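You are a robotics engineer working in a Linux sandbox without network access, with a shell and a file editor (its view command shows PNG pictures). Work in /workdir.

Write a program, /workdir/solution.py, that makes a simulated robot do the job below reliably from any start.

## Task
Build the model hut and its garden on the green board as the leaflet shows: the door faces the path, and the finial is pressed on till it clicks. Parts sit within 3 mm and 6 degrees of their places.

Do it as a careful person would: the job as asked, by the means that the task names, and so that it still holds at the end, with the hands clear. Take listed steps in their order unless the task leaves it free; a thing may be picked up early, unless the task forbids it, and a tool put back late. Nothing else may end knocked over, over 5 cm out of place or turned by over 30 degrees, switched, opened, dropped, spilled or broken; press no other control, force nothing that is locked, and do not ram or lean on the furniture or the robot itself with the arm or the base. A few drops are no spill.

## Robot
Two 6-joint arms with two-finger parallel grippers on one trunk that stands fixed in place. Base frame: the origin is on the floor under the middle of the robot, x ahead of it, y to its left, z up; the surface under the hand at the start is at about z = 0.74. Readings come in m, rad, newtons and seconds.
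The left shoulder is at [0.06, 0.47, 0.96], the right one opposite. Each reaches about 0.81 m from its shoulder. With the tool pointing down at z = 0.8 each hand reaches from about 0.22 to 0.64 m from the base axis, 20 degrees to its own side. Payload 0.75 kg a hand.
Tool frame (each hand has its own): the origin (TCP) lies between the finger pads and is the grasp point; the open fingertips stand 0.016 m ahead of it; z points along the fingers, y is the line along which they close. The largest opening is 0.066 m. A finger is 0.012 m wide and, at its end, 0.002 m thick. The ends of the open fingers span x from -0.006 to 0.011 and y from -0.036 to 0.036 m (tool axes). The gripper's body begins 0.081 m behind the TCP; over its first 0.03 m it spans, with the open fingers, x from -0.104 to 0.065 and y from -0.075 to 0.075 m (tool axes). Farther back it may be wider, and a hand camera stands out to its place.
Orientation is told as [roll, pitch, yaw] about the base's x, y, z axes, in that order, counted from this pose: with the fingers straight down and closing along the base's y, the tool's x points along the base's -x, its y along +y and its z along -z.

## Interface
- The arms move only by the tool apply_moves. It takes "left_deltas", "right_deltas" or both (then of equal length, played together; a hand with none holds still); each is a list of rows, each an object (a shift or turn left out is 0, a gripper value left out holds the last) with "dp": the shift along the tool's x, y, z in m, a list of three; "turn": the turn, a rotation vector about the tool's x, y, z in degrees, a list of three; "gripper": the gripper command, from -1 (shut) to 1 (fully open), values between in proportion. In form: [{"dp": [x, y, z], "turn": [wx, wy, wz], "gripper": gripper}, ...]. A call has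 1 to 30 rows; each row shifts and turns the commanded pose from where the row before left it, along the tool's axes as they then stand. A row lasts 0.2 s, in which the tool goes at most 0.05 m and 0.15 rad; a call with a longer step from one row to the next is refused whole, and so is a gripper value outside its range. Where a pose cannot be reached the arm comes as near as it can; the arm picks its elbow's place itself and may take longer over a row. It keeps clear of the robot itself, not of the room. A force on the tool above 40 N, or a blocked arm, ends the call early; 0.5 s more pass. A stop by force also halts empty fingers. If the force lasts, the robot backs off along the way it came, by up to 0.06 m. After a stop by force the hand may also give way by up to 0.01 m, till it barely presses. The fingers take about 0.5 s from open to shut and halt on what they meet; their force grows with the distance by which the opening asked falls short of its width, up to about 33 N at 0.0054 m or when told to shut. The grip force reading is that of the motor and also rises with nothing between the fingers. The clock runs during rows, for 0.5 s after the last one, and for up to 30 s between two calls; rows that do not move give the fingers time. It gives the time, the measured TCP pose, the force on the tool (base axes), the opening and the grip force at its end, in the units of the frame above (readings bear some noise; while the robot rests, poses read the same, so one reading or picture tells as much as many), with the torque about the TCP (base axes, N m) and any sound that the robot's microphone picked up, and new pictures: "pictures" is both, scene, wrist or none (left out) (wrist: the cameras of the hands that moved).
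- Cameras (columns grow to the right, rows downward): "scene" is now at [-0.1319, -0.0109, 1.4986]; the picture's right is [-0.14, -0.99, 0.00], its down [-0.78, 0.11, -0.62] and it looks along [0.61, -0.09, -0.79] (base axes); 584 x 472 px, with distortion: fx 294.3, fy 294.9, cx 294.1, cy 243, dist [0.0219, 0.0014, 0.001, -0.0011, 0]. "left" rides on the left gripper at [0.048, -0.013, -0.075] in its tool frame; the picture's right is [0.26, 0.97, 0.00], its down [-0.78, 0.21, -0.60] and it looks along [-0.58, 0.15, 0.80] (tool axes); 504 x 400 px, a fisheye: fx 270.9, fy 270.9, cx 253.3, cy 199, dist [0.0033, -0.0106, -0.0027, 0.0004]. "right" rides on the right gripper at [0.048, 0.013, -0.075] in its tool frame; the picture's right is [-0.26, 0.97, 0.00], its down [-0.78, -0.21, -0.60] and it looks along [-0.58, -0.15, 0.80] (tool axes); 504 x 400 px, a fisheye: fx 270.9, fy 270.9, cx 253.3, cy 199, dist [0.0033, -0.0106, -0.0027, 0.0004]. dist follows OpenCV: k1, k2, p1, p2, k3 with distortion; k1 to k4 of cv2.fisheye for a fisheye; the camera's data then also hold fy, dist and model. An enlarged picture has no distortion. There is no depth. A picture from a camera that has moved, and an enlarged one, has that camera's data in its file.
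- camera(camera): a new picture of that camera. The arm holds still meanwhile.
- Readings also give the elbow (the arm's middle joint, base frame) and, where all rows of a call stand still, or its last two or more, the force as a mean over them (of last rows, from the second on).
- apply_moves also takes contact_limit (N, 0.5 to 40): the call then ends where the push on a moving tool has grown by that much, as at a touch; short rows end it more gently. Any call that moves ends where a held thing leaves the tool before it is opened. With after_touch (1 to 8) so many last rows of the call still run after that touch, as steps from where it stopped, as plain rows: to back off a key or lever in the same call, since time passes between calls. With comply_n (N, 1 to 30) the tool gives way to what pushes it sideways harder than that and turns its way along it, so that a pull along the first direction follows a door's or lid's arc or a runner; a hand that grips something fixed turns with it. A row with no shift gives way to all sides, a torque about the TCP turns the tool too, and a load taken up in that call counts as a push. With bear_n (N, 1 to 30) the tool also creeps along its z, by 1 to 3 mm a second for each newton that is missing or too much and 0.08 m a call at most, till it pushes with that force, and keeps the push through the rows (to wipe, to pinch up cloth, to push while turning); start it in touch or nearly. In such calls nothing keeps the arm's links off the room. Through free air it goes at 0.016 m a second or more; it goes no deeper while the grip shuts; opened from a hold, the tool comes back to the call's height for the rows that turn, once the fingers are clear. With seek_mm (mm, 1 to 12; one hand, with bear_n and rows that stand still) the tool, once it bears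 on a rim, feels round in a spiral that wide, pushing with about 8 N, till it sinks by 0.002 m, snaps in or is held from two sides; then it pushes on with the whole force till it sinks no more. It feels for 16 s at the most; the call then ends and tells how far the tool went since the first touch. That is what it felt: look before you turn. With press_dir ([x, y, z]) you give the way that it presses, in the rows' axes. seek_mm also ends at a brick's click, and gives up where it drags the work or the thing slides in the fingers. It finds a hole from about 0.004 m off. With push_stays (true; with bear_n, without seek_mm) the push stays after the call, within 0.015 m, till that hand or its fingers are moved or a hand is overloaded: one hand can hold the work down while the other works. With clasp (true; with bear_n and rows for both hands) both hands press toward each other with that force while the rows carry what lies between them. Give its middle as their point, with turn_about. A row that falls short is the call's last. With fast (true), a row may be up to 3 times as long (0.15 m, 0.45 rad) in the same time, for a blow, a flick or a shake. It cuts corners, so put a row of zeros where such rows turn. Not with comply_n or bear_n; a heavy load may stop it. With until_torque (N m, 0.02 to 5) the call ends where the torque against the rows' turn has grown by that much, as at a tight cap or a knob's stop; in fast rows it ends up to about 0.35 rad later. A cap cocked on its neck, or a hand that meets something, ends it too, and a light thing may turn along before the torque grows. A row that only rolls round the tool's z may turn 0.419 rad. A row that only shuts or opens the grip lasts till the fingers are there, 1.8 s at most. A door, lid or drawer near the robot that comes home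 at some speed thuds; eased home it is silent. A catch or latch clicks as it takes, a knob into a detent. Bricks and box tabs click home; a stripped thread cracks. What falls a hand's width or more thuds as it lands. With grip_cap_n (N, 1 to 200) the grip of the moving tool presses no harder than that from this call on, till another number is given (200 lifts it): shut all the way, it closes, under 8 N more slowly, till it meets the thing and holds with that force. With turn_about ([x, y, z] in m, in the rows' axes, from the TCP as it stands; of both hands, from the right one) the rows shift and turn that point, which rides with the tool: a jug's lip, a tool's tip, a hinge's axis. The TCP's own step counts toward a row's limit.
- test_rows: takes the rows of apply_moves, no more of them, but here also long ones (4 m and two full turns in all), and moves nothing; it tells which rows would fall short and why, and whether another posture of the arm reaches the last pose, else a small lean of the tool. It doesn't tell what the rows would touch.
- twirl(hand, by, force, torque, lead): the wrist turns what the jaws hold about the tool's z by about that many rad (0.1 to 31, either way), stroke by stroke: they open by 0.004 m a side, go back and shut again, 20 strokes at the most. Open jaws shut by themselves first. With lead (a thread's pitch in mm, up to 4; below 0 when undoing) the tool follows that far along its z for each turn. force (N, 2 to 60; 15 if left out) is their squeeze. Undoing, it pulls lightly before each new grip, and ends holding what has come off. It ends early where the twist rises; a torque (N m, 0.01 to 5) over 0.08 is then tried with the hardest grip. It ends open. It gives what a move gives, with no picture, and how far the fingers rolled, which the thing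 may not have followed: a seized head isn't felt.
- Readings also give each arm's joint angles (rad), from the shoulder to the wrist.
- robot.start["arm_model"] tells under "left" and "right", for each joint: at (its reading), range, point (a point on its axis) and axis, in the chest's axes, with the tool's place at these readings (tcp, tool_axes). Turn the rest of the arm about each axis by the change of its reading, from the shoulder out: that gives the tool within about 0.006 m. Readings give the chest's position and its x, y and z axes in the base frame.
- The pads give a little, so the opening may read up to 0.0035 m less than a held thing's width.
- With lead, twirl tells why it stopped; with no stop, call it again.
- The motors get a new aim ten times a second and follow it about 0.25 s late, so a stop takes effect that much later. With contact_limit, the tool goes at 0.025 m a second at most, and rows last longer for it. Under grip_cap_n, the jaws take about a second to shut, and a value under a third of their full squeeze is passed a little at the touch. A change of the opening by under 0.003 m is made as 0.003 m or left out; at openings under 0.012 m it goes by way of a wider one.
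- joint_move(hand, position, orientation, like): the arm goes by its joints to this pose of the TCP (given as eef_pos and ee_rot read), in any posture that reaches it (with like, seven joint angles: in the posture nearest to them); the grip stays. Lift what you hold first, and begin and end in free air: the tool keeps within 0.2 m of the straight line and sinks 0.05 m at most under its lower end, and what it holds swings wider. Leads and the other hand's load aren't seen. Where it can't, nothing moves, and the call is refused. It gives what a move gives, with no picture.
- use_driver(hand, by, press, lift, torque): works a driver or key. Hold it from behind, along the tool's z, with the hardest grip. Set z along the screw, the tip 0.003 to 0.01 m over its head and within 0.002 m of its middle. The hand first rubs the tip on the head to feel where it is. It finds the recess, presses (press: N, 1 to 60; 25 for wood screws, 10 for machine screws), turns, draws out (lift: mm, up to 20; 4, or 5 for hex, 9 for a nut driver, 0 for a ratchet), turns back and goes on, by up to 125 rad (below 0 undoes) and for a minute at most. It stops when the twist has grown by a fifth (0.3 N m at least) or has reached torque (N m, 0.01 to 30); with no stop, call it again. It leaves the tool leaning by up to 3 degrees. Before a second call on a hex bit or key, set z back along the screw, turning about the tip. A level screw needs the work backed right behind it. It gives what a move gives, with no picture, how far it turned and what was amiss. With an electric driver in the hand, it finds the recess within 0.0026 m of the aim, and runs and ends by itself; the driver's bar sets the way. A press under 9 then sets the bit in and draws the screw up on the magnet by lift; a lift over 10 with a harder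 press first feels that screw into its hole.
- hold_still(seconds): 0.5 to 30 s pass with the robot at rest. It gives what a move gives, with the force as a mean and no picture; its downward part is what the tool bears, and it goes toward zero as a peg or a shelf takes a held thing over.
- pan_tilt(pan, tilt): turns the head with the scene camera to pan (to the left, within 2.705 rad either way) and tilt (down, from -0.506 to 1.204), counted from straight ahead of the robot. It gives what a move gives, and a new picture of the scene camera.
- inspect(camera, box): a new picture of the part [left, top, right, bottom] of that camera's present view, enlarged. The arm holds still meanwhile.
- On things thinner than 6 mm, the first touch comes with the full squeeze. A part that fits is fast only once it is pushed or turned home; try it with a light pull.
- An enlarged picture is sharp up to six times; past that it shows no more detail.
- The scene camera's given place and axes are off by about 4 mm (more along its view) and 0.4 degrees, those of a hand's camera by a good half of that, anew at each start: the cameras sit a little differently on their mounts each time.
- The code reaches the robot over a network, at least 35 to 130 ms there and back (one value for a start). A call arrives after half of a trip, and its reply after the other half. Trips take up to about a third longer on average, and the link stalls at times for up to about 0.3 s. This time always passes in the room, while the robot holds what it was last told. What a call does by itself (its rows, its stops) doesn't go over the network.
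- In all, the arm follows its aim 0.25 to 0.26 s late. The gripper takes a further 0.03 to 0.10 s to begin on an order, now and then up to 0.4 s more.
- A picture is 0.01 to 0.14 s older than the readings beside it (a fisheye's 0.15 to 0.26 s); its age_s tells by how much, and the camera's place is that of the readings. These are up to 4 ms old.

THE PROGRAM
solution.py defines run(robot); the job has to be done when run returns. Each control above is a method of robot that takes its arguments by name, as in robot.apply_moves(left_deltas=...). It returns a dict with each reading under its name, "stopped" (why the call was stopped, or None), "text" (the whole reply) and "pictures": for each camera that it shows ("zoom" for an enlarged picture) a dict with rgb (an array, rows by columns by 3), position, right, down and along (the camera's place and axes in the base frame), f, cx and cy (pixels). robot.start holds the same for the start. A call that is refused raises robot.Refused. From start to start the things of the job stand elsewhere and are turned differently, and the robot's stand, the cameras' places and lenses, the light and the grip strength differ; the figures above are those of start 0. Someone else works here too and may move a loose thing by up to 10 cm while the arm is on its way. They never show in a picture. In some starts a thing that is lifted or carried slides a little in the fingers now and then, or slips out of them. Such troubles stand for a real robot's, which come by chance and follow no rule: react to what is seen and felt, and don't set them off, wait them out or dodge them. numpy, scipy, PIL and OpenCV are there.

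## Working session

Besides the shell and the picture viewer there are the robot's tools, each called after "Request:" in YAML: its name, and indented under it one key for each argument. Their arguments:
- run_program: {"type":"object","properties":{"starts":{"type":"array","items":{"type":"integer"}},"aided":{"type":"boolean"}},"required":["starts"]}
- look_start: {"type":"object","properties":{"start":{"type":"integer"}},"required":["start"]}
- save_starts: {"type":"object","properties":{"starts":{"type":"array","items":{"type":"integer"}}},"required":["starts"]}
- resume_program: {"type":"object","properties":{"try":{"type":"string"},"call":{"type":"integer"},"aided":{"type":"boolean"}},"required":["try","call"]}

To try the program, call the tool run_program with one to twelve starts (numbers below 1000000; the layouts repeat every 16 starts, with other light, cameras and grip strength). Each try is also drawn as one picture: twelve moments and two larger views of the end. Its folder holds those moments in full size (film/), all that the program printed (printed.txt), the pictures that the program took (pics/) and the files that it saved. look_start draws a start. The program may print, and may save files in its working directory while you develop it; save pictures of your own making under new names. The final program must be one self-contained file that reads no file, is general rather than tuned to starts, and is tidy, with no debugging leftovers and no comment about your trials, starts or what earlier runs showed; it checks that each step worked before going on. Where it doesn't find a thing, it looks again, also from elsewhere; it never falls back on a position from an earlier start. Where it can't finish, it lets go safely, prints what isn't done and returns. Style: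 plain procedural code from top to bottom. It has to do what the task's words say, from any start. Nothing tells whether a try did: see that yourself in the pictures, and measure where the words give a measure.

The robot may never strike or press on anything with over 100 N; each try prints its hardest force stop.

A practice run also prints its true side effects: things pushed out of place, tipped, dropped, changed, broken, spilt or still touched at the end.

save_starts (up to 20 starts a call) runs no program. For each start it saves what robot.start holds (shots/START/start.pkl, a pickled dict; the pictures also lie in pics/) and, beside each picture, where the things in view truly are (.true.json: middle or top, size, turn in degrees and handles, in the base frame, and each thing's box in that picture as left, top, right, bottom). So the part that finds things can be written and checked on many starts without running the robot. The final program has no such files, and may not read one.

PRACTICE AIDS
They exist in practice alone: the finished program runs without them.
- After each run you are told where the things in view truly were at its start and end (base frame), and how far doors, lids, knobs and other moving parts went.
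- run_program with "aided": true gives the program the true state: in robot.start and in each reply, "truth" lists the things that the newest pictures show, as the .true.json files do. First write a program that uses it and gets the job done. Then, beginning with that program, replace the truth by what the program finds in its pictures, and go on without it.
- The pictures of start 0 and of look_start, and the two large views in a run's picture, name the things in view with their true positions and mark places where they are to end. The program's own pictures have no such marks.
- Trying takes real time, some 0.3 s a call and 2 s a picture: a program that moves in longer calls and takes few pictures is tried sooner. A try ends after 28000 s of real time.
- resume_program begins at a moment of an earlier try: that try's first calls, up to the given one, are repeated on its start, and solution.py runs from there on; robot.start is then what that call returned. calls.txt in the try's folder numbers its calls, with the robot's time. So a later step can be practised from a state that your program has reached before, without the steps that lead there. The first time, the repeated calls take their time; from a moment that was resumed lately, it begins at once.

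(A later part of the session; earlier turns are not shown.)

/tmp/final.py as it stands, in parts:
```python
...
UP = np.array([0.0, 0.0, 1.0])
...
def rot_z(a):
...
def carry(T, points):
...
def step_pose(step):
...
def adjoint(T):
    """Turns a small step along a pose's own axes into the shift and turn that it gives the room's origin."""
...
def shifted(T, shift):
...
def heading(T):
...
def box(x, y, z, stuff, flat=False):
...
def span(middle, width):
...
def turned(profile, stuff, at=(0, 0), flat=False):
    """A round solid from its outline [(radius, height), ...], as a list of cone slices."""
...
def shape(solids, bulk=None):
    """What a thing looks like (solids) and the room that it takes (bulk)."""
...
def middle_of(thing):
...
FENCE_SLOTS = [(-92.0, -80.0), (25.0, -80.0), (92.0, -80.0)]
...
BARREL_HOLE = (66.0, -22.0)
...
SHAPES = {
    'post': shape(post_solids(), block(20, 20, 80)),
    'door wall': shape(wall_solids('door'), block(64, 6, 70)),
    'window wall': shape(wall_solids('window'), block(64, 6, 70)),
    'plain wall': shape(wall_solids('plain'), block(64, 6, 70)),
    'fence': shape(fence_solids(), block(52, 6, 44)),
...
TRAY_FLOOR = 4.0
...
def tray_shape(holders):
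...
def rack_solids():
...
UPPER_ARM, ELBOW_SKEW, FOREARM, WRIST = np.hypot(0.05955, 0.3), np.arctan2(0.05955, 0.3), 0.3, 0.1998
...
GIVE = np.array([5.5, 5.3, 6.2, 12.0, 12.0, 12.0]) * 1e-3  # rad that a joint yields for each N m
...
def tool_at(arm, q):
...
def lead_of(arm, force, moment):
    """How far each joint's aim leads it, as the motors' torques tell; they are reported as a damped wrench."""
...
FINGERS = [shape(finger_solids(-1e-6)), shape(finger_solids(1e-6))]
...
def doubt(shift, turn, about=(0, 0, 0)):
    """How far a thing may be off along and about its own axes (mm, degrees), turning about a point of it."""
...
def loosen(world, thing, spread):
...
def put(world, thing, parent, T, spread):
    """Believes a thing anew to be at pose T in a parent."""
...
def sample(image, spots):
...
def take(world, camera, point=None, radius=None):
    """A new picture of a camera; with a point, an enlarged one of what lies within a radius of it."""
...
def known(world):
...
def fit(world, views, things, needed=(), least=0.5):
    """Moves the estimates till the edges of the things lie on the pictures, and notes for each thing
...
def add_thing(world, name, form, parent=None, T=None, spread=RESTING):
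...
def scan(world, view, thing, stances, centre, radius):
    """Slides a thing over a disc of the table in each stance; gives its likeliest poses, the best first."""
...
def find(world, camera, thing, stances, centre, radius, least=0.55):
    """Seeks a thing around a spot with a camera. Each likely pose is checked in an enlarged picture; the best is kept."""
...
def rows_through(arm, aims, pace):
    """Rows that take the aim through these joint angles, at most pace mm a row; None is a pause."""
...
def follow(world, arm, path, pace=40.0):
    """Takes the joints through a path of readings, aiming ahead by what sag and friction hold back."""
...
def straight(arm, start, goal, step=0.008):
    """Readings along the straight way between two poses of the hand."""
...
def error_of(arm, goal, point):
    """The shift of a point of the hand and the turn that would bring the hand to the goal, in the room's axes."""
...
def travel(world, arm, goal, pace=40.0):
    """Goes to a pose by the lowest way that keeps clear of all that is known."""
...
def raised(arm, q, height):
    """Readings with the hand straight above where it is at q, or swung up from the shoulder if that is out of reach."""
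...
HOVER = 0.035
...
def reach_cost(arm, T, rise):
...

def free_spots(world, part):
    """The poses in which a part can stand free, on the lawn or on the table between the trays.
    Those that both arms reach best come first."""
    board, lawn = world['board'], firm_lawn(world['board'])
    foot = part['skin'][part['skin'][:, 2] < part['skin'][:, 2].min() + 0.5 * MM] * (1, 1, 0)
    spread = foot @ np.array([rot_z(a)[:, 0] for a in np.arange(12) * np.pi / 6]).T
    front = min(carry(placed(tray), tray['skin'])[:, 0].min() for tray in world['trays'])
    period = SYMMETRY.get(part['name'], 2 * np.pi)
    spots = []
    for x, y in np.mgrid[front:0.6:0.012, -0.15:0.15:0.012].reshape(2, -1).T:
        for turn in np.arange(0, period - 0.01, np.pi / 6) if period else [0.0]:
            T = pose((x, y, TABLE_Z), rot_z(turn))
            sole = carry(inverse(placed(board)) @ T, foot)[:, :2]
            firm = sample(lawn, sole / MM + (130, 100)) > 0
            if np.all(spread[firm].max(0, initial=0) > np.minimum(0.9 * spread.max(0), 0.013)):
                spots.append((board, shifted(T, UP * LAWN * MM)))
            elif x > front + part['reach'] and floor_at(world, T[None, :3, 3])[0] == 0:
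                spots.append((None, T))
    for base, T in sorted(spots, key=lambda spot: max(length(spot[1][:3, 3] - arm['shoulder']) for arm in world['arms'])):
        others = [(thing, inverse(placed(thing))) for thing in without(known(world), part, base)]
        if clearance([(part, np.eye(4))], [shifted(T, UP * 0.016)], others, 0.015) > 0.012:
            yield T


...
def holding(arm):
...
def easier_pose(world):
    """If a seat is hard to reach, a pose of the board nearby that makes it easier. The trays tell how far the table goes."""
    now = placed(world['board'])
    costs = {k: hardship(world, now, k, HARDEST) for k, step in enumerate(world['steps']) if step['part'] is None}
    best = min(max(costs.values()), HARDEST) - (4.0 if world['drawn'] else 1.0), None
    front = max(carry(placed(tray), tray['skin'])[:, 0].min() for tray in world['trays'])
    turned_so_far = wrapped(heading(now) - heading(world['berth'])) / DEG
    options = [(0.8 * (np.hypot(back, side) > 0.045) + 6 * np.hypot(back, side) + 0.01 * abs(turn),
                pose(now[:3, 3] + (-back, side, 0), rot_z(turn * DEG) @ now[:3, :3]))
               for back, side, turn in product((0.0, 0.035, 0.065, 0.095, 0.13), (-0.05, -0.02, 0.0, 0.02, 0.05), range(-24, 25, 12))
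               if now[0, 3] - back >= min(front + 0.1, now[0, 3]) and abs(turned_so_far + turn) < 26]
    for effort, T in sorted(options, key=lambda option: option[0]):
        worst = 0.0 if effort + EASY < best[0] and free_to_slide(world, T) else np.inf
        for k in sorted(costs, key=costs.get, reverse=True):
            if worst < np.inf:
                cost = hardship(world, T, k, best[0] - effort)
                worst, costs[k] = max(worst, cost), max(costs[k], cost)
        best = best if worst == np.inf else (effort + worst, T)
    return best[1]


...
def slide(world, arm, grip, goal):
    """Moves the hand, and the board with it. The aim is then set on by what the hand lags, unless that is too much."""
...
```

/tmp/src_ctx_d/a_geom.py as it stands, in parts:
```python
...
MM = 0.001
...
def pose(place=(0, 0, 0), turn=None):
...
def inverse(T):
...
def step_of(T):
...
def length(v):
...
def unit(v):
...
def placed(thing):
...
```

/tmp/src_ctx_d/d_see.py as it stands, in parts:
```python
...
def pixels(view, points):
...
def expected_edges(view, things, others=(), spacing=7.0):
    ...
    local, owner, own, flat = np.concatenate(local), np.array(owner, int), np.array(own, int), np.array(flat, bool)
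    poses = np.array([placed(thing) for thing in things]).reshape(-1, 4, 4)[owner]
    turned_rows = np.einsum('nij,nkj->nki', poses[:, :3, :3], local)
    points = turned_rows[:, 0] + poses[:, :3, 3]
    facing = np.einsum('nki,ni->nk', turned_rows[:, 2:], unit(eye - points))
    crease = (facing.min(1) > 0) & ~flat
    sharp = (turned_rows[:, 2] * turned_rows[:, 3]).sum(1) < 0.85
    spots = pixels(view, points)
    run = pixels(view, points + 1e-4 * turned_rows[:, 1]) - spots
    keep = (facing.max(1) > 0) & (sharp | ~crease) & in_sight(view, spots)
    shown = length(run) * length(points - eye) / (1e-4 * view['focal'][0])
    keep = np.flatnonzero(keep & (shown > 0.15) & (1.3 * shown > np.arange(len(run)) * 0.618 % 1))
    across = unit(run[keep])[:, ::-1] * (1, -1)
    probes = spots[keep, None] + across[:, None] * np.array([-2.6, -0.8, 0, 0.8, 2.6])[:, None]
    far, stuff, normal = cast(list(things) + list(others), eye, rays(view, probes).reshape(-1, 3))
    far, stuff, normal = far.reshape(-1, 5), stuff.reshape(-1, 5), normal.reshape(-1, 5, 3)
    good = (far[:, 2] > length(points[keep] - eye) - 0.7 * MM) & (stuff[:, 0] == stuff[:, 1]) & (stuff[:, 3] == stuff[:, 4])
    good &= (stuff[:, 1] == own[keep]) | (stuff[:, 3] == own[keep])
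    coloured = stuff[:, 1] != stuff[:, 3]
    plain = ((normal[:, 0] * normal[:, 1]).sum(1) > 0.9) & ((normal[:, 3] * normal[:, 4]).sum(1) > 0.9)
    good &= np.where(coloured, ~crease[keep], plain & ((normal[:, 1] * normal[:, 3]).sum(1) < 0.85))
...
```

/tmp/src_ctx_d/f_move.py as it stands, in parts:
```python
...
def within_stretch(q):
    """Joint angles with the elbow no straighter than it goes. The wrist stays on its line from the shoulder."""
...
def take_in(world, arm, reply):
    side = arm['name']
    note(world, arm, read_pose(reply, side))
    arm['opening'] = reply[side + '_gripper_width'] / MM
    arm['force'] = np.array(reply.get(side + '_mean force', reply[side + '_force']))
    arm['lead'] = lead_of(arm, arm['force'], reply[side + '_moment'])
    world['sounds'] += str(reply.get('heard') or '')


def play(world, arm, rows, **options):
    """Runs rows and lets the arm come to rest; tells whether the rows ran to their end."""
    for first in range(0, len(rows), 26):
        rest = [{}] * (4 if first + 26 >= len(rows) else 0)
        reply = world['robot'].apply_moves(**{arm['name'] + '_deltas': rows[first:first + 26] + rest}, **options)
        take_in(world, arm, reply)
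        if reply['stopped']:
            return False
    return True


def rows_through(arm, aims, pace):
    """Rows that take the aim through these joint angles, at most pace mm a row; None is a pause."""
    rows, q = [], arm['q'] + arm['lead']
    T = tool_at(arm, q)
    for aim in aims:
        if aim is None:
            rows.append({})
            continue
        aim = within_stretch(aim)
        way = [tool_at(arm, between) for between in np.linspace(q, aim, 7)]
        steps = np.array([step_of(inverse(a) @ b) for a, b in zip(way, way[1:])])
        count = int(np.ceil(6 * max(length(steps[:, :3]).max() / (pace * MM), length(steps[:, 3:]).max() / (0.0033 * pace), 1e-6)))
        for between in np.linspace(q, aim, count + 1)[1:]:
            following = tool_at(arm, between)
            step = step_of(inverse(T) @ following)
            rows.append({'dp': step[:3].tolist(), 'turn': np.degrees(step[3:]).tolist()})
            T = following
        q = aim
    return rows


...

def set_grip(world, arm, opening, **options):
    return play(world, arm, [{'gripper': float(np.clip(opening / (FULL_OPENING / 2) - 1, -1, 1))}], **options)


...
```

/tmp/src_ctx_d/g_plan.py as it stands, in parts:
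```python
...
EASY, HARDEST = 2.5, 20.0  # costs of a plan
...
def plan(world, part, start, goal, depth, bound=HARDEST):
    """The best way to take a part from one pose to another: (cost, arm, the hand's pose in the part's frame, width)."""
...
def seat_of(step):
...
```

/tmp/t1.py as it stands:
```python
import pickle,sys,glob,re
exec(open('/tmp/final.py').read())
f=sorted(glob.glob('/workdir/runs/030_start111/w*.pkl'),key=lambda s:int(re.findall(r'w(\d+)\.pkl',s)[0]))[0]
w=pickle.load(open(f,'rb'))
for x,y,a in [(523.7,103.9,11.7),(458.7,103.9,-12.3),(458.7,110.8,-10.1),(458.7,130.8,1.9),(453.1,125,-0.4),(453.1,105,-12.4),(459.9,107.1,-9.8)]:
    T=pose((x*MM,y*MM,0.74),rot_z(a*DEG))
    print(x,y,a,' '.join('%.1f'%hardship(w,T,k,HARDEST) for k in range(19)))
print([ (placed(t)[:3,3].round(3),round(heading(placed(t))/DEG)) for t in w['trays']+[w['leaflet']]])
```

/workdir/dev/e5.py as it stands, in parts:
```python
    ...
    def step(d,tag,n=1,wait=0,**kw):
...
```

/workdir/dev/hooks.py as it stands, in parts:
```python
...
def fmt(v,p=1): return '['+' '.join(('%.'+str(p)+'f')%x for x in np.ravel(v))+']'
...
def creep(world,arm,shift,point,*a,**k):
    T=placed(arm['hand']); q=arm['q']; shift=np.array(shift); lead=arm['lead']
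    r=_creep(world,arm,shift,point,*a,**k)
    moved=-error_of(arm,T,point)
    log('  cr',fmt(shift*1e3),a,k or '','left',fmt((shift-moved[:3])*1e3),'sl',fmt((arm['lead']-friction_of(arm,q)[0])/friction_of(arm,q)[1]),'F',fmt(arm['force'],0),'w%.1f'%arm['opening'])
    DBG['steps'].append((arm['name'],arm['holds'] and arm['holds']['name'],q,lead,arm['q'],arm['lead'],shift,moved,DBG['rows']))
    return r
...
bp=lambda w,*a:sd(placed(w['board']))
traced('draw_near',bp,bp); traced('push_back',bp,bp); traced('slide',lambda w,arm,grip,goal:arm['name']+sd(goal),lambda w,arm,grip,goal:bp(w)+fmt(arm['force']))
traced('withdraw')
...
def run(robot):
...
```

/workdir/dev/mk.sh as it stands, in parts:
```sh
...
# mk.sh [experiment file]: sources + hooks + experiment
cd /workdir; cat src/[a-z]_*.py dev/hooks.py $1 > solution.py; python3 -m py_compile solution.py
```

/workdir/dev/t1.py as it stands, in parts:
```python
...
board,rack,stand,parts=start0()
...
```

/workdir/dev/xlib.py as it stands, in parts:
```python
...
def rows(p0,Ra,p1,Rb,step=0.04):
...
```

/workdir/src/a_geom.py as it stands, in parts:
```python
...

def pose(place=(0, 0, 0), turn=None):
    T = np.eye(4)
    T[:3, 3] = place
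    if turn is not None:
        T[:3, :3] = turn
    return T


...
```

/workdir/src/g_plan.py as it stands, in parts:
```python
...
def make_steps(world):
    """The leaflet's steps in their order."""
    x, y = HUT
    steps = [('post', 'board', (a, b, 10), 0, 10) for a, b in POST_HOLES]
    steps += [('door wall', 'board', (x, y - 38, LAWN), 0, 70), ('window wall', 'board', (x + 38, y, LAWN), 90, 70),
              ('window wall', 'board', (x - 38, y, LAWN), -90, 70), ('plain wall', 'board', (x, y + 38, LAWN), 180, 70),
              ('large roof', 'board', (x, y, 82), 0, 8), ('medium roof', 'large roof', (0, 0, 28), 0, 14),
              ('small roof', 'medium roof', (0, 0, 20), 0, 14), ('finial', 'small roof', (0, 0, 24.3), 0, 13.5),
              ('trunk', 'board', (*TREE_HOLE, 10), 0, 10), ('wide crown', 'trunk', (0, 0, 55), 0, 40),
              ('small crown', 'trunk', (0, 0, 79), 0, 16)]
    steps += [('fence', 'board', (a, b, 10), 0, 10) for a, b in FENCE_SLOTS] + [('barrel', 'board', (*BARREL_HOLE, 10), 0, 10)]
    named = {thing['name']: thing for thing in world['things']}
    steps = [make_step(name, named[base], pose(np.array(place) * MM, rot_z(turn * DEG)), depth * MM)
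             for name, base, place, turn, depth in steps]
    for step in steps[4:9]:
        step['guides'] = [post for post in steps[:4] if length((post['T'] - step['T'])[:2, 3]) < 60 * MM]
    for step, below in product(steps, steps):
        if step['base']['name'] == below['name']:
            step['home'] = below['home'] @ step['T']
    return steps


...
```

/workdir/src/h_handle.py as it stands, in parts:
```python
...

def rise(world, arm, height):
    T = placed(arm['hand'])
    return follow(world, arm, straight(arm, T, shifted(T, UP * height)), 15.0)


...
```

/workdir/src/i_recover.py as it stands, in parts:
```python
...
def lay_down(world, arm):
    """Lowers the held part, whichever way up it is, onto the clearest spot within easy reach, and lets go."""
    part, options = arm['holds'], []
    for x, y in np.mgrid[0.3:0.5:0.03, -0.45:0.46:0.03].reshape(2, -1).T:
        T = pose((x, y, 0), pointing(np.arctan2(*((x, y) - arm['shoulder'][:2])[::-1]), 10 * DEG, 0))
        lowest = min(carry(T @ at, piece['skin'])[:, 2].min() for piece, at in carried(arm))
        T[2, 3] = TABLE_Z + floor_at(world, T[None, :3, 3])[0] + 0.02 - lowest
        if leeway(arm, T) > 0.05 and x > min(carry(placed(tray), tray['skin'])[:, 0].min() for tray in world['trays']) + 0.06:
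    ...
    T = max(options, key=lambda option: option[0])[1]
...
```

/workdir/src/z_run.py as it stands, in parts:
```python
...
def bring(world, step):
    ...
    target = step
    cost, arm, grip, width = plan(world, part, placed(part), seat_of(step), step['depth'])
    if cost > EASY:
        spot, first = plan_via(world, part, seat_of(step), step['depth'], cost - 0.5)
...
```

```bash
cd /workdir && rm -rf /tmp/src_ctx_e && cp -r src /tmp/src_ctx_e && python3 - <<'E'
import re
def sub(f,a,b,n=1):
    s=open('src/'+f).read()
    assert s.count(a)>=1,(f,a)
    if n: assert s.count(a)==n,(f,a,s.count(a))
    open('src/'+f,'w').write(s.replace(a,b))
sub('a_geom.py',"def pose(place=(0, 0, 0), turn=None):\n    T = np.eye(4)\n    T[:3, 3] = place","def pose(origin=(0, 0, 0), turn=None):\n    T = np.eye(4)\n    T[:3, 3] = origin")
sub('d_see.py',"    run = pixels(view, points + 1e-4","    tangent = pixels(view, points + 1e-4")
sub('d_see.py',"shown = length(run) *","shown = length(tangent) *")
sub('d_see.py',"np.arange(len(run))","np.arange(len(shown))")
sub('d_see.py',"unit(run[keep])","unit(tangent[keep])")
sub('f_move.py',"""    for aim in aims:
        if aim is None:
            rows.append({})
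            continue
        aim = within_stretch(aim)
        way = [tool_at(arm, between) for between in np.linspace(q, aim, 7)]
        steps = np.array([step_of(inverse(a) @ b) for a, b in zip(way, way[1:])])
        count = int(np.ceil(6 * max(length(steps[:, :3]).max() / (pace * MM), length(steps[:, 3:]).max() / (0.0033 * pace), 1e-6)))
        for between in np.linspace(q, aim, count + 1)[1:]:""","""    for goal in aims:
        if goal is None:
            rows.append({})
            continue
        goal = within_stretch(goal)
        way = [tool_at(arm, between) for between in np.linspace(q, goal, 7)]
        steps = np.array([step_of(inverse(a) @ b) for a, b in zip(way, way[1:])])
        longest = max(length(steps[:, :3]).max() / (pace * MM), length(steps[:, 3:]).max() / (0.0033 * pace), 1e-6)
        for between in np.linspace(q, goal, int(np.ceil(6 * longest)) + 1)[1:]:""")
sub('f_move.py',"        q = aim\n","        q = goal\n")
sub('f_move.py',"""    arm['force'] = np.array(reply.get(side + '_mean force', reply[side + '_force']))
    arm['lead'] = lead_of(arm, arm['force'], reply[side + '_moment'])""","""    arm['lead'] = lead_of(arm, reply.get(side + '_mean force', reply[side + '_force']), reply[side + '_moment'])""")
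sub('f_move.py',"""        reply = world['robot'].apply_moves(**{arm['name'] + '_deltas': rows[first:first + 26] + rest}, **options)
""","""        try:
            reply = world['robot'].apply_moves(**{arm['name'] + '_deltas': rows[first:first + 26] + rest})
        except world['robot'].Refused:
            return False
""")
sub('f_move.py',"def play(world, arm, rows, **options):","def play(world, arm, rows):")
sub('f_move.py',"def set_grip(world, arm, opening, **options):","def set_grip(world, arm, opening):")
sub('f_move.py',"-1, 1))}], **options)","-1, 1))}])")
sub('g_plan.py',"pose(np.array(place) * MM","pose(np.array(spot) * MM")
sub('g_plan.py',"for name, base, place, turn, depth in steps","for name, base, spot, turn, depth in steps")
sub('h_handle.py',"def rise(world","def go_up(world")
sub('h_handle.py'," rise(world"," go_up(world",0)
sub('i_recover.py',"    part, options = arm['holds'], []\n    for x, y in np.mgrid[0.3","    options = []\n    for x, y in np.mgrid[0.3")
sub('z_run.py',"""    cost, arm, grip, width = plan(world, part, placed(part), seat_of(step), step['depth'])
""","""    bound = HARDEST * (1 + 2 * step['failures'])
    cost, arm, grip, width = plan(world, part, placed(part), seat_of(step), step['depth'], bound)
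""")
s=open('dev/hooks.py').read()
s=s.replace(",'F',fmt(arm['force'],0)","").replace("bp(w)+fmt(arm['force'])","bp(w)")
open('dev/hooks.py','w').write(s)
E
grep -n "options)\|rise(" src/*.py | head; python3 -c "
import numpy as np; print(np.linalg.svd(np.zeros((0,5)),full_matrices=False))"; awk 'length>120 {print FILENAME":"FNR": "$0}' src/*.py
```

```text
SVDResult(U=array([], shape=(0, 0), dtype=float64), S=array([], dtype=float64), Vh=array([], shape=(0, 5), dtype=float64))
src/b_kit.py:48:     solids = [box(span(0, 51.4), span(0, 5.6), (0.2, 15.6), 'white'), box(span(0, 46), span(0, 3.9), (28.2, 32.8), 'white')]
src/b_kit.py:69:     'medium roof': shape(turned([(64.2, 0), (49.3, 19.7)], 'tile') + turned([(14, 19.7), (14, 32.2), (12.3, 33.8)], 'peg')),
src/b_kit.py:114:     return [box(span(x, 35.6), span(y, 35.6), (TRAY_FLOOR, 17.7), 'holder')] + turned([(9, 17.7), (9, 17.75)], 'bark', (x, y), True)
src/c_arm.py:40:     upper = np.arctan2(out, w[2]) - np.arccos(min(1.0, (UPPER_ARM ** 2 + far ** 2 - FOREARM ** 2) / (2 * UPPER_ARM * far)))
src/c_arm.py:73:     return -GIVE * (effect.T @ wrench + np.clip(0.0028 * np.linalg.solve(effect, wrench) * (1, 1, 1, 0, 0, 0), -1.5, 1.5))
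src/c_arm.py:103:     return [(arm['palm'], np.eye(4))] + [(finger, pose((0, s * opening * MM / 2, 0))) for s, finger in zip((-1, 1), FINGERS)]
src/d_see.py:16:             'dist': picture.get('dist'), 'size': np.array(rgb.shape[1::-1]), 'hidden': np.zeros(rgb.shape[:2], np.uint8),
src/d_see.py:176:     return t, cap | ((root >= 0) & (t >= ends[:, 0]) & (t <= ends[:, 1])), np.where(cap[:, None], -np.sign(way[:, 2:]) * UP, side)
src/d_see.py:217:             if np.arccos(0.9999 * unit(middle) @ ways[0]) < wide + np.arcsin(min(1.0, thing['reach'] / length(middle))) + 0.03]
src/d_see.py:249:     good = (far[:, 2] > length(points[keep] - eye) - 0.7 * MM) & (stuff[:, 0] == stuff[:, 1]) & (stuff[:, 3] == stuff[:, 4])
src/d_see.py:318:     found = sample(view['blurred'][width], spots + across * width) - sample(view['blurred'][width], spots - across * width)
src/e_find.py:23:     world['trays'] = [add_thing(world, 'rack', tray_shape(rack_solids())), add_thing(world, 'tray', tray_shape(stand_solids()))]
src/e_find.py:24:     world['parts'] = [add_thing(world, name, SHAPES[name], tray, pose(np.array([x, y, TRAY_FLOOR]) * MM), doubt((0.6, 0.6, 0.1), 0.3))
src/e_find.py:53:             rise[np.all(np.abs(carry(inverse(placed(thing)), places)[:, :2]) < thing['skin'][:, :2].max(0), -1)] = height * MM
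src/e_find.py:86:         new = all(length((T - other)[:3, 3]) > 3 * step or length(vector_of(T[:3, :3].T @ other[:3, :3])) > 0.6 for other in poses)
src/e_find.py:87:         if new and len(poses) < 4 and all(gap_between(thing, other, inverse(placed(other)) @ T, 0) > -8 * MM for other in others):
src/e_find.py:93:     """Seeks a thing around a spot with a camera. Each likely pose is checked in an enlarged picture; the best is kept."""
src/e_find.py:98:     for T in scan(world, take(world, camera, centre, radius + min(thing['reach'], 0.05)), thing, stances, centre, radius):
src/e_find.py:119:     """Finds the board, the trays with their parts and the leaflet; the head turns aside for what it doesn't see ahead."""
src/f_move.py:128:     """The least gap that pieces riding on a hand leave to the table, the robot and the obstacles, over poses of the hand."""
src/g_plan.py:115:     for base, T in sorted(spots, key=lambda spot: max(length(spot[1][:3, 3] - arm['shoulder']) for arm in world['arms'])):
src/g_plan.py:125:         if all(length((T - other)[:2, 3]) > 0.035 or abs(wrapped(heading(T) - heading(other))) > 0.4 for other in tried):
src/g_plan.py:157:     steps += [('fence', 'board', (a, b, 10), 0, 10) for a, b in FENCE_SLOTS] + [('barrel', 'board', (*BARREL_HOLE, 10), 0, 10)]
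src/h_handle.py:13:     loosen(world, part, adjoint(inverse(part['T'])) @ doubt(shift * np.array([1, 0.1, 1]), turn * np.array([0.15, 1, 0.15])))
src/h_handle.py:33:     views = [take(world, arm['camera']), take(world, arm['camera'], point, radius), take(world, world['head'], point, 0.14)]
src/h_handle.py:129:     put(world, part, arm['hand'], step_pose(off) @ inverse(grip), adjoint(grip) @ doubt((1.2, 0.3, 1.2), (0.4, 1.5, 0.6)))
src/h_handle.py:137:     return (glide(world, arm, placed(arm['hand']), part['T'][:3, 3], part['sunk'] + 0.007, 5.0) and go_up(world, arm, 0.017)
src/h_handle.py:149:     off = np.array([carry(placed(guide['part']) @ inverse(seat_of(guide)), point) for guide, point in zip(step['guides'], due)]) - due
src/h_handle.py:179:         shift[2] = -3 * MM if shift[2] < -7 * MM else -2 * MM if shift[2] < -5 * MM or length(shift[:2]) < 0.8 * MM else -MM
src/h_handle.py:191:         aside = (0.7 * error_of(arm, home, foot)[:3] if inside else shift) + rot_z(2.1 * stuck)[:, 0] * 0.7 * MM * (stuck > 2)
src/h_handle.py:304:         choices.append((reach_cost(arm, T, 0.02) + (tilt / 0.3) ** 2 + 6 * askew ** 2 + away, arm, inverse(placed(finial)) @ T))
src/i_recover.py:18:     """Finds a thing again: around where it was, with the scene camera and from three sides with a hand's, then all over."""
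src/i_recover.py:28:     return any(find(world, world['head'], thing, stances, spot, 0.15) for spot in sorted(spots, key=lambda spot: length(spot - centre)))
src/i_recover.py:39:     for arm, side in product(sorted(world['arms'], key=lambda arm: length(middle_of(part) - arm['shoulder'])), (90, -90, 0)):
src/i_recover.py:58:     fit(world, [take(world, world['head'], carry(placed(board), (x, 0, 0.07)), 0.12) for x in (-0.05, 0.07)], known(world))
src/i_recover.py:82:     follow(world, arm, [raised(arm, arm['q'], placed(arm['hand'])[2, 3] + height) for height in (0.01, 0.02, 0.04, 0.07)], 15.0)
src/i_recover.py:93:         if leeway(arm, T) > 0.05 and x > min(carry(placed(tray), tray['skin'])[:, 0].min() for tray in world['trays']) + 0.06:
src/j_board.py:13:         for target, roll, swing, height in ((lawn, 0, 0, 0.14), (lawn, 80, 25, 0.14), (lawn, 155, -15, 0.12), (tray, 110, 0, 0.12),
src/j_board.py:14:                                             (tray, 10, 30, 0.12), (tray, -80, -30, 0.12), (lawn, -150, 20, 0.12), (lawn, -70, -25, 0.12)):
src/j_board.py:41:     gaps = [min(gap_between(board, other, back @ placed(board) @ step_pose(way * share), 0.012) for other, back in others)
src/j_board.py:47:     """If a seat is hard to reach, a pose of the board nearby that makes it easier. The trays tell how far the table goes."""
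src/j_board.py:55:                for back, side, turn in product((0.0, 0.035, 0.065, 0.095, 0.13), (-0.05, -0.02, 0.0, 0.02, 0.05), range(-24, 25, 12))
src/j_board.py:104:         if not play(world, arm, rows_through(arm, path, 6.0)) or length(error_of(arm, goal @ grip, np.zeros(3))[:3]) > 0.035:
src/j_board.py:142:         if travel(world, arm, shifted(behind, UP * HOVER)) and follow(world, arm, straight(arm, placed(arm['hand']), behind), 8.0):
src/j_board.py:144:             follow(world, arm, straight(arm, placed(arm['hand']), shifted(placed(arm['hand']), -0.015 * unit(way))), 8.0)
src/z_run.py:13:     for part in sorted(parts, key=lambda part: (not part['found'], any(part['parent'] is tray for tray in world['trays']))):
```

```bash
cd /workdir && python3 - <<'E'
def sub(f,a,b):
    s=open('src/'+f).read()
    assert s.count(a)==1,(f,a,s.count(a))
    open('src/'+f,'w').write(s.replace(a,b))
sub('b_kit.py',"(0.2, 15.6), 'white'), box(","(0.2, 15.6), 'white'),\n              box(")
sub('b_kit.py',"(49.3, 19.7)], 'tile') + turned(","(49.3, 19.7)], 'tile')\n                         + turned(")
sub('b_kit.py',"""    return [box(span(x, 35.6), span(y, 35.6), (TRAY_FLOOR, 17.7), 'holder')] + turned([(9, 17.7), (9, 17.75)], 'bark', (x, y), True)""",
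"""    hole = turned([(9, 17.7), (9, 17.75)], 'bark', (x, y), True)
    return [box(span(x, 35.6), span(y, 35.6), (TRAY_FLOOR, 17.7), 'holder')] + hole""")
sub('c_arm.py',"""    upper = np.arctan2(out, w[2]) - np.arccos(min(1.0, (UPPER_ARM ** 2 + far ** 2 - FOREARM ** 2) / (2 * UPPER_ARM * far)))""",
"""    bent = np.arccos(min(1.0, (UPPER_ARM ** 2 + far ** 2 - FOREARM ** 2) / (2 * UPPER_ARM * far)))
    upper = np.arctan2(out, w[2]) - bent""")
sub('c_arm.py',"""    return -GIVE * (effect.T @ wrench + np.clip(0.0028 * np.linalg.solve(effect, wrench) * (1, 1, 1, 0, 0, 0), -1.5, 1.5))""",
"""    damping = np.clip(0.0028 * np.linalg.solve(effect, wrench) * (1, 1, 1, 0, 0, 0), -1.5, 1.5)
    return -GIVE * (effect.T @ wrench + damping)""")
sub('c_arm.py',"""    return [(arm['palm'], np.eye(4))] + [(finger, pose((0, s * opening * MM / 2, 0))) for s, finger in zip((-1, 1), FINGERS)]""",
"""    fingers = [(finger, pose((0, s * opening * MM / 2, 0))) for s, finger in zip((-1, 1), FINGERS)]
    return [(arm['palm'], np.eye(4))] + fingers""")
sub('d_see.py',"""'size': np.array(rgb.shape[1::-1]), 'hidden': np.zeros(rgb.shape[:2], np.uint8),
            'blurred': {}}""","""'size': np.array(rgb.shape[1::-1]),
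            'hidden': np.zeros(rgb.shape[:2], np.uint8), 'blurred': {}}""")
sub('d_see.py',"""    return t, cap | ((root >= 0) & (t >= ends[:, 0]) & (t <= ends[:, 1])), np.where(cap[:, None], -np.sign(way[:, 2:]) * UP, side)""",
"""    hit = cap | ((root >= 0) & (t >= ends[:, 0]) & (t <= ends[:, 1]))
    return t, hit, np.where(cap[:, None], -np.sign(way[:, 2:]) * UP, side)""")
sub('d_see.py',"""            if np.arccos(0.9999 * unit(middle) @ ways[0]) < wide + np.arcsin(min(1.0, thing['reach'] / length(middle))) + 0.03]""",
"""            if np.arccos(0.9999 * unit(middle) @ ways[0])
            < wide + np.arcsin(min(1.0, thing['reach'] / length(middle))) + 0.03]""")
sub('d_see.py',"""    good = (far[:, 2] > length(points[keep] - eye) - 0.7 * MM) & (stuff[:, 0] == stuff[:, 1]) & (stuff[:, 3] == stuff[:, 4])""",
"""    good = far[:, 2] > length(points[keep] - eye) - 0.7 * MM
    good &= (stuff[:, 0] == stuff[:, 1]) & (stuff[:, 3] == stuff[:, 4])""")
sub('d_see.py',"""    found = sample(view['blurred'][width], spots + across * width) - sample(view['blurred'][width], spots - across * width)""",
"""    blurred = view['blurred'][width]
    found = sample(blurred, spots + across * width) - sample(blurred, spots - across * width)""")
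sub('e_find.py',"""tray_shape(rack_solids())), add_thing(""","""tray_shape(rack_solids())),
                      add_thing(""")
sub('e_find.py',"""    world['parts'] = [add_thing(world, name, SHAPES[name], tray, pose(np.array([x, y, TRAY_FLOOR]) * MM), doubt((0.6, 0.6, 0.1), 0.3))""",
"""    loose = doubt((0.6, 0.6, 0.1), 0.3)
    world['parts'] = [add_thing(world, name, SHAPES[name], tray, pose(np.array([x, y, TRAY_FLOOR]) * MM), loose)""")
sub('e_find.py',"""            rise[np.all(np.abs(carry(inverse(placed(thing)), places)[:, :2]) < thing['skin'][:, :2].max(0), -1)] = height * MM""",
"""            over = np.all(np.abs(carry(inverse(placed(thing)), places)[:, :2]) < thing['skin'][:, :2].max(0), -1)
            rise[over] = height * MM""")
sub('e_find.py',"""> 0.6 for other in poses)""","""> 0.6
                  for other in poses)""")
sub('e_find.py',"""@ T, 0) > -8 * MM for other in others):""","""@ T, 0) > -8 * MM
                                          for other in others):""")
sub('e_find.py','''"""Seeks a thing around a spot with a camera. Each likely pose is checked in an enlarged picture; the best is kept."""''',
'''"""Seeks a thing around a spot. Each likely pose is checked in an enlarged picture, and the best is kept."""''')
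sub('e_find.py',"""    for T in scan(world, take(world, camera, centre, radius + min(thing['reach'], 0.05)), thing, stances, centre, radius):""",
"""    overview = take(world, camera, centre, radius + min(thing['reach'], 0.05))
    for T in scan(world, overview, thing, stances, centre, radius):""")
sub('e_find.py','''"""Finds the board, the trays with their parts and the leaflet; the head turns aside for what it doesn't see ahead."""''',
'''"""Finds the board, the trays with their parts and the leaflet; the head turns aside for what isn't ahead."""''')
sub('f_move.py','''"""The least gap that pieces riding on a hand leave to the table, the robot and the obstacles, over poses of the hand."""''',
'''"""The least gap that pieces riding on a hand leave to the table, the robot and the obstacles, over its poses."""''')
sub('g_plan.py',"""    for base, T in sorted(spots, key=lambda spot: max(length(spot[1][:3, 3] - arm['shoulder']) for arm in world['arms'])):""",
"""    spots.sort(key=lambda spot: max(length(spot[1][:3, 3] - arm['shoulder']) for arm in world['arms']))
    for base, T in spots:""")
sub('g_plan.py',"""heading(other))) > 0.4 for other in tried):""","""heading(other))) > 0.4
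               for other in tried):""")
sub('g_plan.py',"""for a, b in FENCE_SLOTS] + [('barrel', 'board', (*BARREL_HOLE, 10), 0, 10)]""","""for a, b in FENCE_SLOTS]
    steps += [('barrel', 'board', (*BARREL_HOLE, 10), 0, 10)]""")
sub('h_handle.py',"""    loosen(world, part, adjoint(inverse(part['T'])) @ doubt(shift * np.array([1, 0.1, 1]), turn * np.array([0.15, 1, 0.15])))""",
"""    in_hand = doubt(shift * np.array([1, 0.1, 1]), turn * np.array([0.15, 1, 0.15]))
    loosen(world, part, adjoint(inverse(part['T'])) @ in_hand)""")
sub('h_handle.py',"""point, radius), take(world, world['head'], point, 0.14)]""","""point, radius),
             take(world, world['head'], point, 0.14)]""")
sub('h_handle.py',"""    put(world, part, arm['hand'], step_pose(off) @ inverse(grip), adjoint(grip) @ doubt((1.2, 0.3, 1.2), (0.4, 1.5, 0.6)))""",
"""    spread = adjoint(grip) @ doubt((1.2, 0.3, 1.2), (0.4, 1.5, 0.6))
    put(world, part, arm['hand'], step_pose(off) @ inverse(grip), spread)""")
sub('h_handle.py',"""0.007, 5.0) and go_up(world, arm, 0.017)
            and holding(arm)""","""0.007, 5.0)
            and go_up(world, arm, 0.017) and holding(arm)""")
sub('h_handle.py',"""inverse(seat_of(guide)), point) for guide, point in zip(step['guides'], due)]) - due""","""inverse(seat_of(guide)), point)
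                    for guide, point in zip(step['guides'], due)]) - due""")
sub('h_handle.py',"""        shift[2] = -3 * MM if shift[2] < -7 * MM else -2 * MM if shift[2] < -5 * MM or length(shift[:2]) < 0.8 * MM else -MM""",
"""        free = shift[2] < -5 * MM or length(shift[:2]) < 0.8 * MM
        shift[2] = -3 * MM if shift[2] < -7 * MM else -2 * MM if free else -MM""")
sub('h_handle.py',"""        aside = (0.7 * error_of(arm, home, foot)[:3] if inside else shift) + rot_z(2.1 * stuck)[:, 0] * 0.7 * MM * (stuck > 2)""",
"""        wiggle = rot_z(2.1 * stuck)[:, 0] * 0.7 * MM * (stuck > 2)
        aside = (0.7 * error_of(arm, home, foot)[:3] if inside else shift) + wiggle""")
sub('h_handle.py',"""        choices.append((reach_cost(arm, T, 0.02) + (tilt / 0.3) ** 2 + 6 * askew ** 2 + away, arm, inverse(placed(finial)) @ T))""",
"""        cost = reach_cost(arm, T, 0.02) + (tilt / 0.3) ** 2 + 6 * askew ** 2 + away
        choices.append((cost, arm, inverse(placed(finial)) @ T))""")
sub('i_recover.py','''"""Finds a thing again: around where it was, with the scene camera and from three sides with a hand's, then all over."""''',
'''"""Finds a thing again: first around where it was, with the scene camera and with a hand's, then all over."""''')
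sub('i_recover.py',"""    return any(find(world, world['head'], thing, stances, spot, 0.15) for spot in sorted(spots, key=lambda spot: length(spot - centre)))""",
"""    spots.sort(key=lambda spot: length(spot - centre))
    return any(find(world, world['head'], thing, stances, spot, 0.15) for spot in spots)""")
sub('i_recover.py',"""    for arm, side in product(sorted(world['arms'], key=lambda arm: length(middle_of(part) - arm['shoulder'])), (90, -90, 0)):""",
"""    arms = sorted(world['arms'], key=lambda arm: length(middle_of(part) - arm['shoulder']))
    for arm, side in product(arms, (90, -90, 0)):""")
sub('i_recover.py',"""    fit(world, [take(world, world['head'], carry(placed(board), (x, 0, 0.07)), 0.12) for x in (-0.05, 0.07)], known(world))""",
"""    halves = [take(world, world['head'], carry(placed(board), (x, 0, 0.07)), 0.12) for x in (-0.05, 0.07)]
    fit(world, halves, known(world))""")
sub('i_recover.py',"""    follow(world, arm, [raised(arm, arm['q'], placed(arm['hand'])[2, 3] + height) for height in (0.01, 0.02, 0.04, 0.07)], 15.0)""",
"""    heights = placed(arm['hand'])[2, 3] + np.array([0.01, 0.02, 0.04, 0.07])
    follow(world, arm, [raised(arm, arm['q'], height) for height in heights], 15.0)""")
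sub('i_recover.py',"""x > min(carry(placed(tray), tray['skin'])[:, 0].min() for tray in world['trays']) + 0.06:""","""x > min(tray_fronts(world)) + 0.06:""")
sub('g_plan.py',"""    front = min(carry(placed(tray), tray['skin'])[:, 0].min() for tray in world['trays'])""","""    front = min(tray_fronts(world))""")
sub('j_board.py',"""    front = max(carry(placed(tray), tray['skin'])[:, 0].min() for tray in world['trays'])""","""    front = max(tray_fronts(world))""")
sub('g_plan.py','''def free_spots(world, part):''','''def tray_fronts(world):
    """How near each tray comes to the robot; so far there is table for certain."""
    return [carry(placed(tray), tray['skin'])[:, 0].min() for tray in world['trays']]


def free_spots(world, part):''')
sub('j_board.py',"""        for target, roll, swing, height in ((lawn, 0, 0, 0.14), (lawn, 80, 25, 0.14), (lawn, 155, -15, 0.12), (tray, 110, 0, 0.12),
                                            (tray, 10, 30, 0.12), (tray, -80, -30, 0.12), (lawn, -150, 20, 0.12), (lawn, -70, -25, 0.12)):""",
"""        sights = [(lawn, 0, 0, 0.14), (lawn, 80, 25, 0.14), (lawn, 155, -15, 0.12), (tray, 110, 0, 0.12),
                  (tray, 10, 30, 0.12), (tray, -80, -30, 0.12), (lawn, -150, 20, 0.12), (lawn, -70, -25, 0.12)]
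        for target, roll, swing, height in sights:""")
sub('j_board.py',"""step_pose(way * share), 0.012) for other, back in others)
            for share in np.linspace(0, 1, 5)]""","""step_pose(way * share), 0.012)
                for other, back in others) for share in np.linspace(0, 1, 5)]""")
sub('j_board.py','''"""If a seat is hard to reach, a pose of the board nearby that makes it easier. The trays tell how far the table goes."""''',
'''"""If a seat is hard to reach, a pose of the board nearby that makes it easier."""''')
sub('j_board.py',"""    options = [(0.8 * (np.hypot(back""","""    moves = product((0.0, 0.035, 0.065, 0.095, 0.13), (-0.05, -0.02, 0.0, 0.02, 0.05), range(-24, 25, 12))
    options = [(0.8 * (np.hypot(back""")
sub('j_board.py',"""               for back, side, turn in product((0.0, 0.035, 0.065, 0.095, 0.13), (-0.05, -0.02, 0.0, 0.02, 0.05), range(-24, 25, 12))""",
"""               for back, side, turn in moves""")
sub('j_board.py',"""        if not play(world, arm, rows_through(arm, path, 6.0)) or length(error_of(arm, goal @ grip, np.zeros(3))[:3]) > 0.035:""",
"""        moved = play(world, arm, rows_through(arm, path, 6.0))
        if not moved or length(error_of(arm, goal @ grip, np.zeros(3))[:3]) > 0.035:""")
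sub('j_board.py',"""        if travel(world, arm, shifted(behind, UP * HOVER)) and follow(world, arm, straight(arm, placed(arm['hand']), behind), 8.0):
            slide(world, arm, grip, goal)
            follow(world, arm, straight(arm, placed(arm['hand']), shifted(placed(arm['hand']), -0.015 * unit(way))), 8.0)""",
"""        if (travel(world, arm, shifted(behind, UP * HOVER))
                and follow(world, arm, straight(arm, placed(arm['hand']), behind), 8.0)):
            slide(world, arm, grip, goal)
            T = placed(arm['hand'])
            follow(world, arm, straight(arm, T, shifted(T, -0.015 * unit(way))), 8.0)""")
sub('z_run.py',"""    for part in sorted(parts, key=lambda part: (not part['found'], any(part['parent'] is tray for tray in world['trays']))):""",
"""    parts.sort(key=lambda part: (not part['found'], any(part['parent'] is tray for tray in world['trays'])))
    for part in parts:""")
E
awk 'length>120 {print FILENAME":"FNR": "$0}' src/*.py; cat src/[a-z]_*.py > /tmp/final.py; python3 -m pyflakes /tmp/final.py 2>&1 | head; python3 /tmp/t1.py | head -3; dev/mk.sh; cat dev/s.py
```

```text
python3.13: No module named pyflakes
523.7 103.9 11.7 0.4 0.2 0.8 0.4 0.3 0.4 0.5 0.3 0.3 0.5 0.3 0.6 1.4 1.6 1.4 1.2 inf inf inf
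458.7 103.9 -12.3 0.2 0.4 0.4 0.4 0.5 0.4 0.5 0.5 0.3 0.4 0.2 0.5 1.7 1.6 1.0 1.8 1.7 5.6 6.7
458.7 110.8 -10.1 0.2 0.4 0.4 0.3 0.4 0.4 0.5 0.5 0.3 0.4 0.2 0.5 1.7 1.3 1.0 1.7 1.8 4.7 19.3
import sys,glob,re
full=len(sys.argv)>2
for d in sorted(glob.glob('/workdir/runs/'+sys.argv[1]+'*')):
    rows=[]; cur=None; end=''
    for l in open(d+'/log.txt'):
        w=l.split(); t=' '.join(w[3:])
        if t.startswith('END'):
            m=re.findall(r'(\w\w)\[(\S+) (\S+) (\S+)\]',t); end=w[2]+' '+' '.join('%s[%s %s %s]'%x for x in m if float(x[1])>1.6 or abs(float(x[2]))>1.6 or float(x[3])>2)
        elif t.startswith('< slide'): print('    slide',t[12:])
        elif t.startswith('> slide'): print('    goal',t[8:])
        elif t.startswith('> grasp'):
            cur={'s':'%s %s %s:'%(w[0],w[1],t[8:].replace('left','L').replace('right','R').replace(' tilt ','/')),'odd':False,'low':1,'n':0,'name':t[8:].replace('left ','').replace('right ','')[:2]}; rows.append(cur); fits=[]
        elif cur is None:
            if t.startswith('fit') and 'False' in t and 'leaflet' not in t.split('|')[0]: print('  early F',w[0],end='')
        elif t.startswith('< grasp'):
            if w[5]!='True': cur['s']+=' GRASPFAIL '+w[6]; cur['odd']=True
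        elif t.startswith('< has_slid True'): cur['s']+=' SLID'+w[0]; cur['odd']=True
        elif t.startswith('< lift False'): cur['s']+=' LIFTFAIL'; cur['odd']=True
        elif t.startswith('< sink'): cur['s']+=' s%.0f'%(float(w[5])*1e3); cur['n']+=1
        elif t.startswith('< press'): cur['s']+=' press '+' '.join(w[6:]); cur['odd']|='snap' not in t; cur['name']+='P'
        elif t.startswith('> place') and 'via' in t: cur['s']+=' via'; cur['name']+='v'
        elif t.startswith('< place'): cur['s']+=' '+' '.join(w[5:]); cur['odd']|=w[5]!='True'
        elif t.startswith('< seek') and ('board' not in t or 'False' in t) or t.startswith('> set_aside'): cur['s']+=' <%s %s>'%(w[0],t[2:]); cur['odd']=True
        elif t.startswith('fit'):
            if 'False' in t:
                fits.append(int(w[0]))
                if fits[-3:]==[int(w[0])-2,int(w[0])-1,int(w[0])]: cur['s']+=' F'+w[0]; cur['odd']=True; fits=[]
        elif (t.startswith('REPLY') and 'snap' not in t and not ('left the tool' in t and 'fin' in cur['s'] and ' True' in cur['s'])) or t.startswith('!'): cur['s']+=' {'+t.replace('REPLY ','')[:70]+'}'; cur['odd']=True
    print(d.split('/')[-1][9:],' '.join(r['name']+(str(r['n']) if r['n']!=1 else '') for r in rows),'|',end,open(d+'/printed.txt').read().strip()[:400].replace('The hut and its garden are built.','OK'))
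    for r in rows:
        if full or r['odd'] or r['n']>3: print('   ',r['s'][:420])
```

```bash
cd /workdir && cat > dev/lint.py <<'E'
import ast,builtins,sys,symtable
src=open(sys.argv[1]).read()
top=symtable.symtable(src,'f','exec')
g={s.get_name() for s in top.get_symbols() if s.is_assigned() or s.is_imported() or s.is_namespace()}
def walk(t):
    for s in t.get_symbols():
        if s.is_global() and s.is_referenced() and s.get_name() not in g and not hasattr(builtins,s.get_name()): print('undefined',t.get_name(),s.get_name())
    for c in t.get_children(): walk(c)
walk(top)
t=ast.parse(src)
names=[]
for n in t.body:
    if isinstance(n,ast.FunctionDef): names.append(n.name)
    elif isinstance(n,ast.Assign): names+=[x.id for x in ast.walk(n.targets[0]) if isinstance(x,ast.Name)]
loads=[x.id for x in ast.walk(t) if isinstance(x,ast.Name) and isinstance(x.ctx,ast.Load)]
print('unused',[n for n in names if n not in loads])
for f in t.body:
    if isinstance(f,ast.FunctionDef):
        l={x.id for x in ast.walk(f) if isinstance(x,ast.Name) and isinstance(x.ctx,ast.Load)}
        s={x.id for x in ast.walk(f) if isinstance(x,ast.Name) and isinstance(x.ctx,ast.Store)}|{a.arg for a in f.args.args}
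        u=[x for x in s-l if x!='_']
        if u: print(f.name,u)
        sh=[x for x in s if x in names]
        if sh: print('  shadows',f.name,sh)
print('lines',len(src.splitlines()),'longest',max(len(l) for l in src.splitlines()))
E
python3 dev/lint.py /tmp/final.py
```

```text
unused ['run']
lines 2193 longest 120
```

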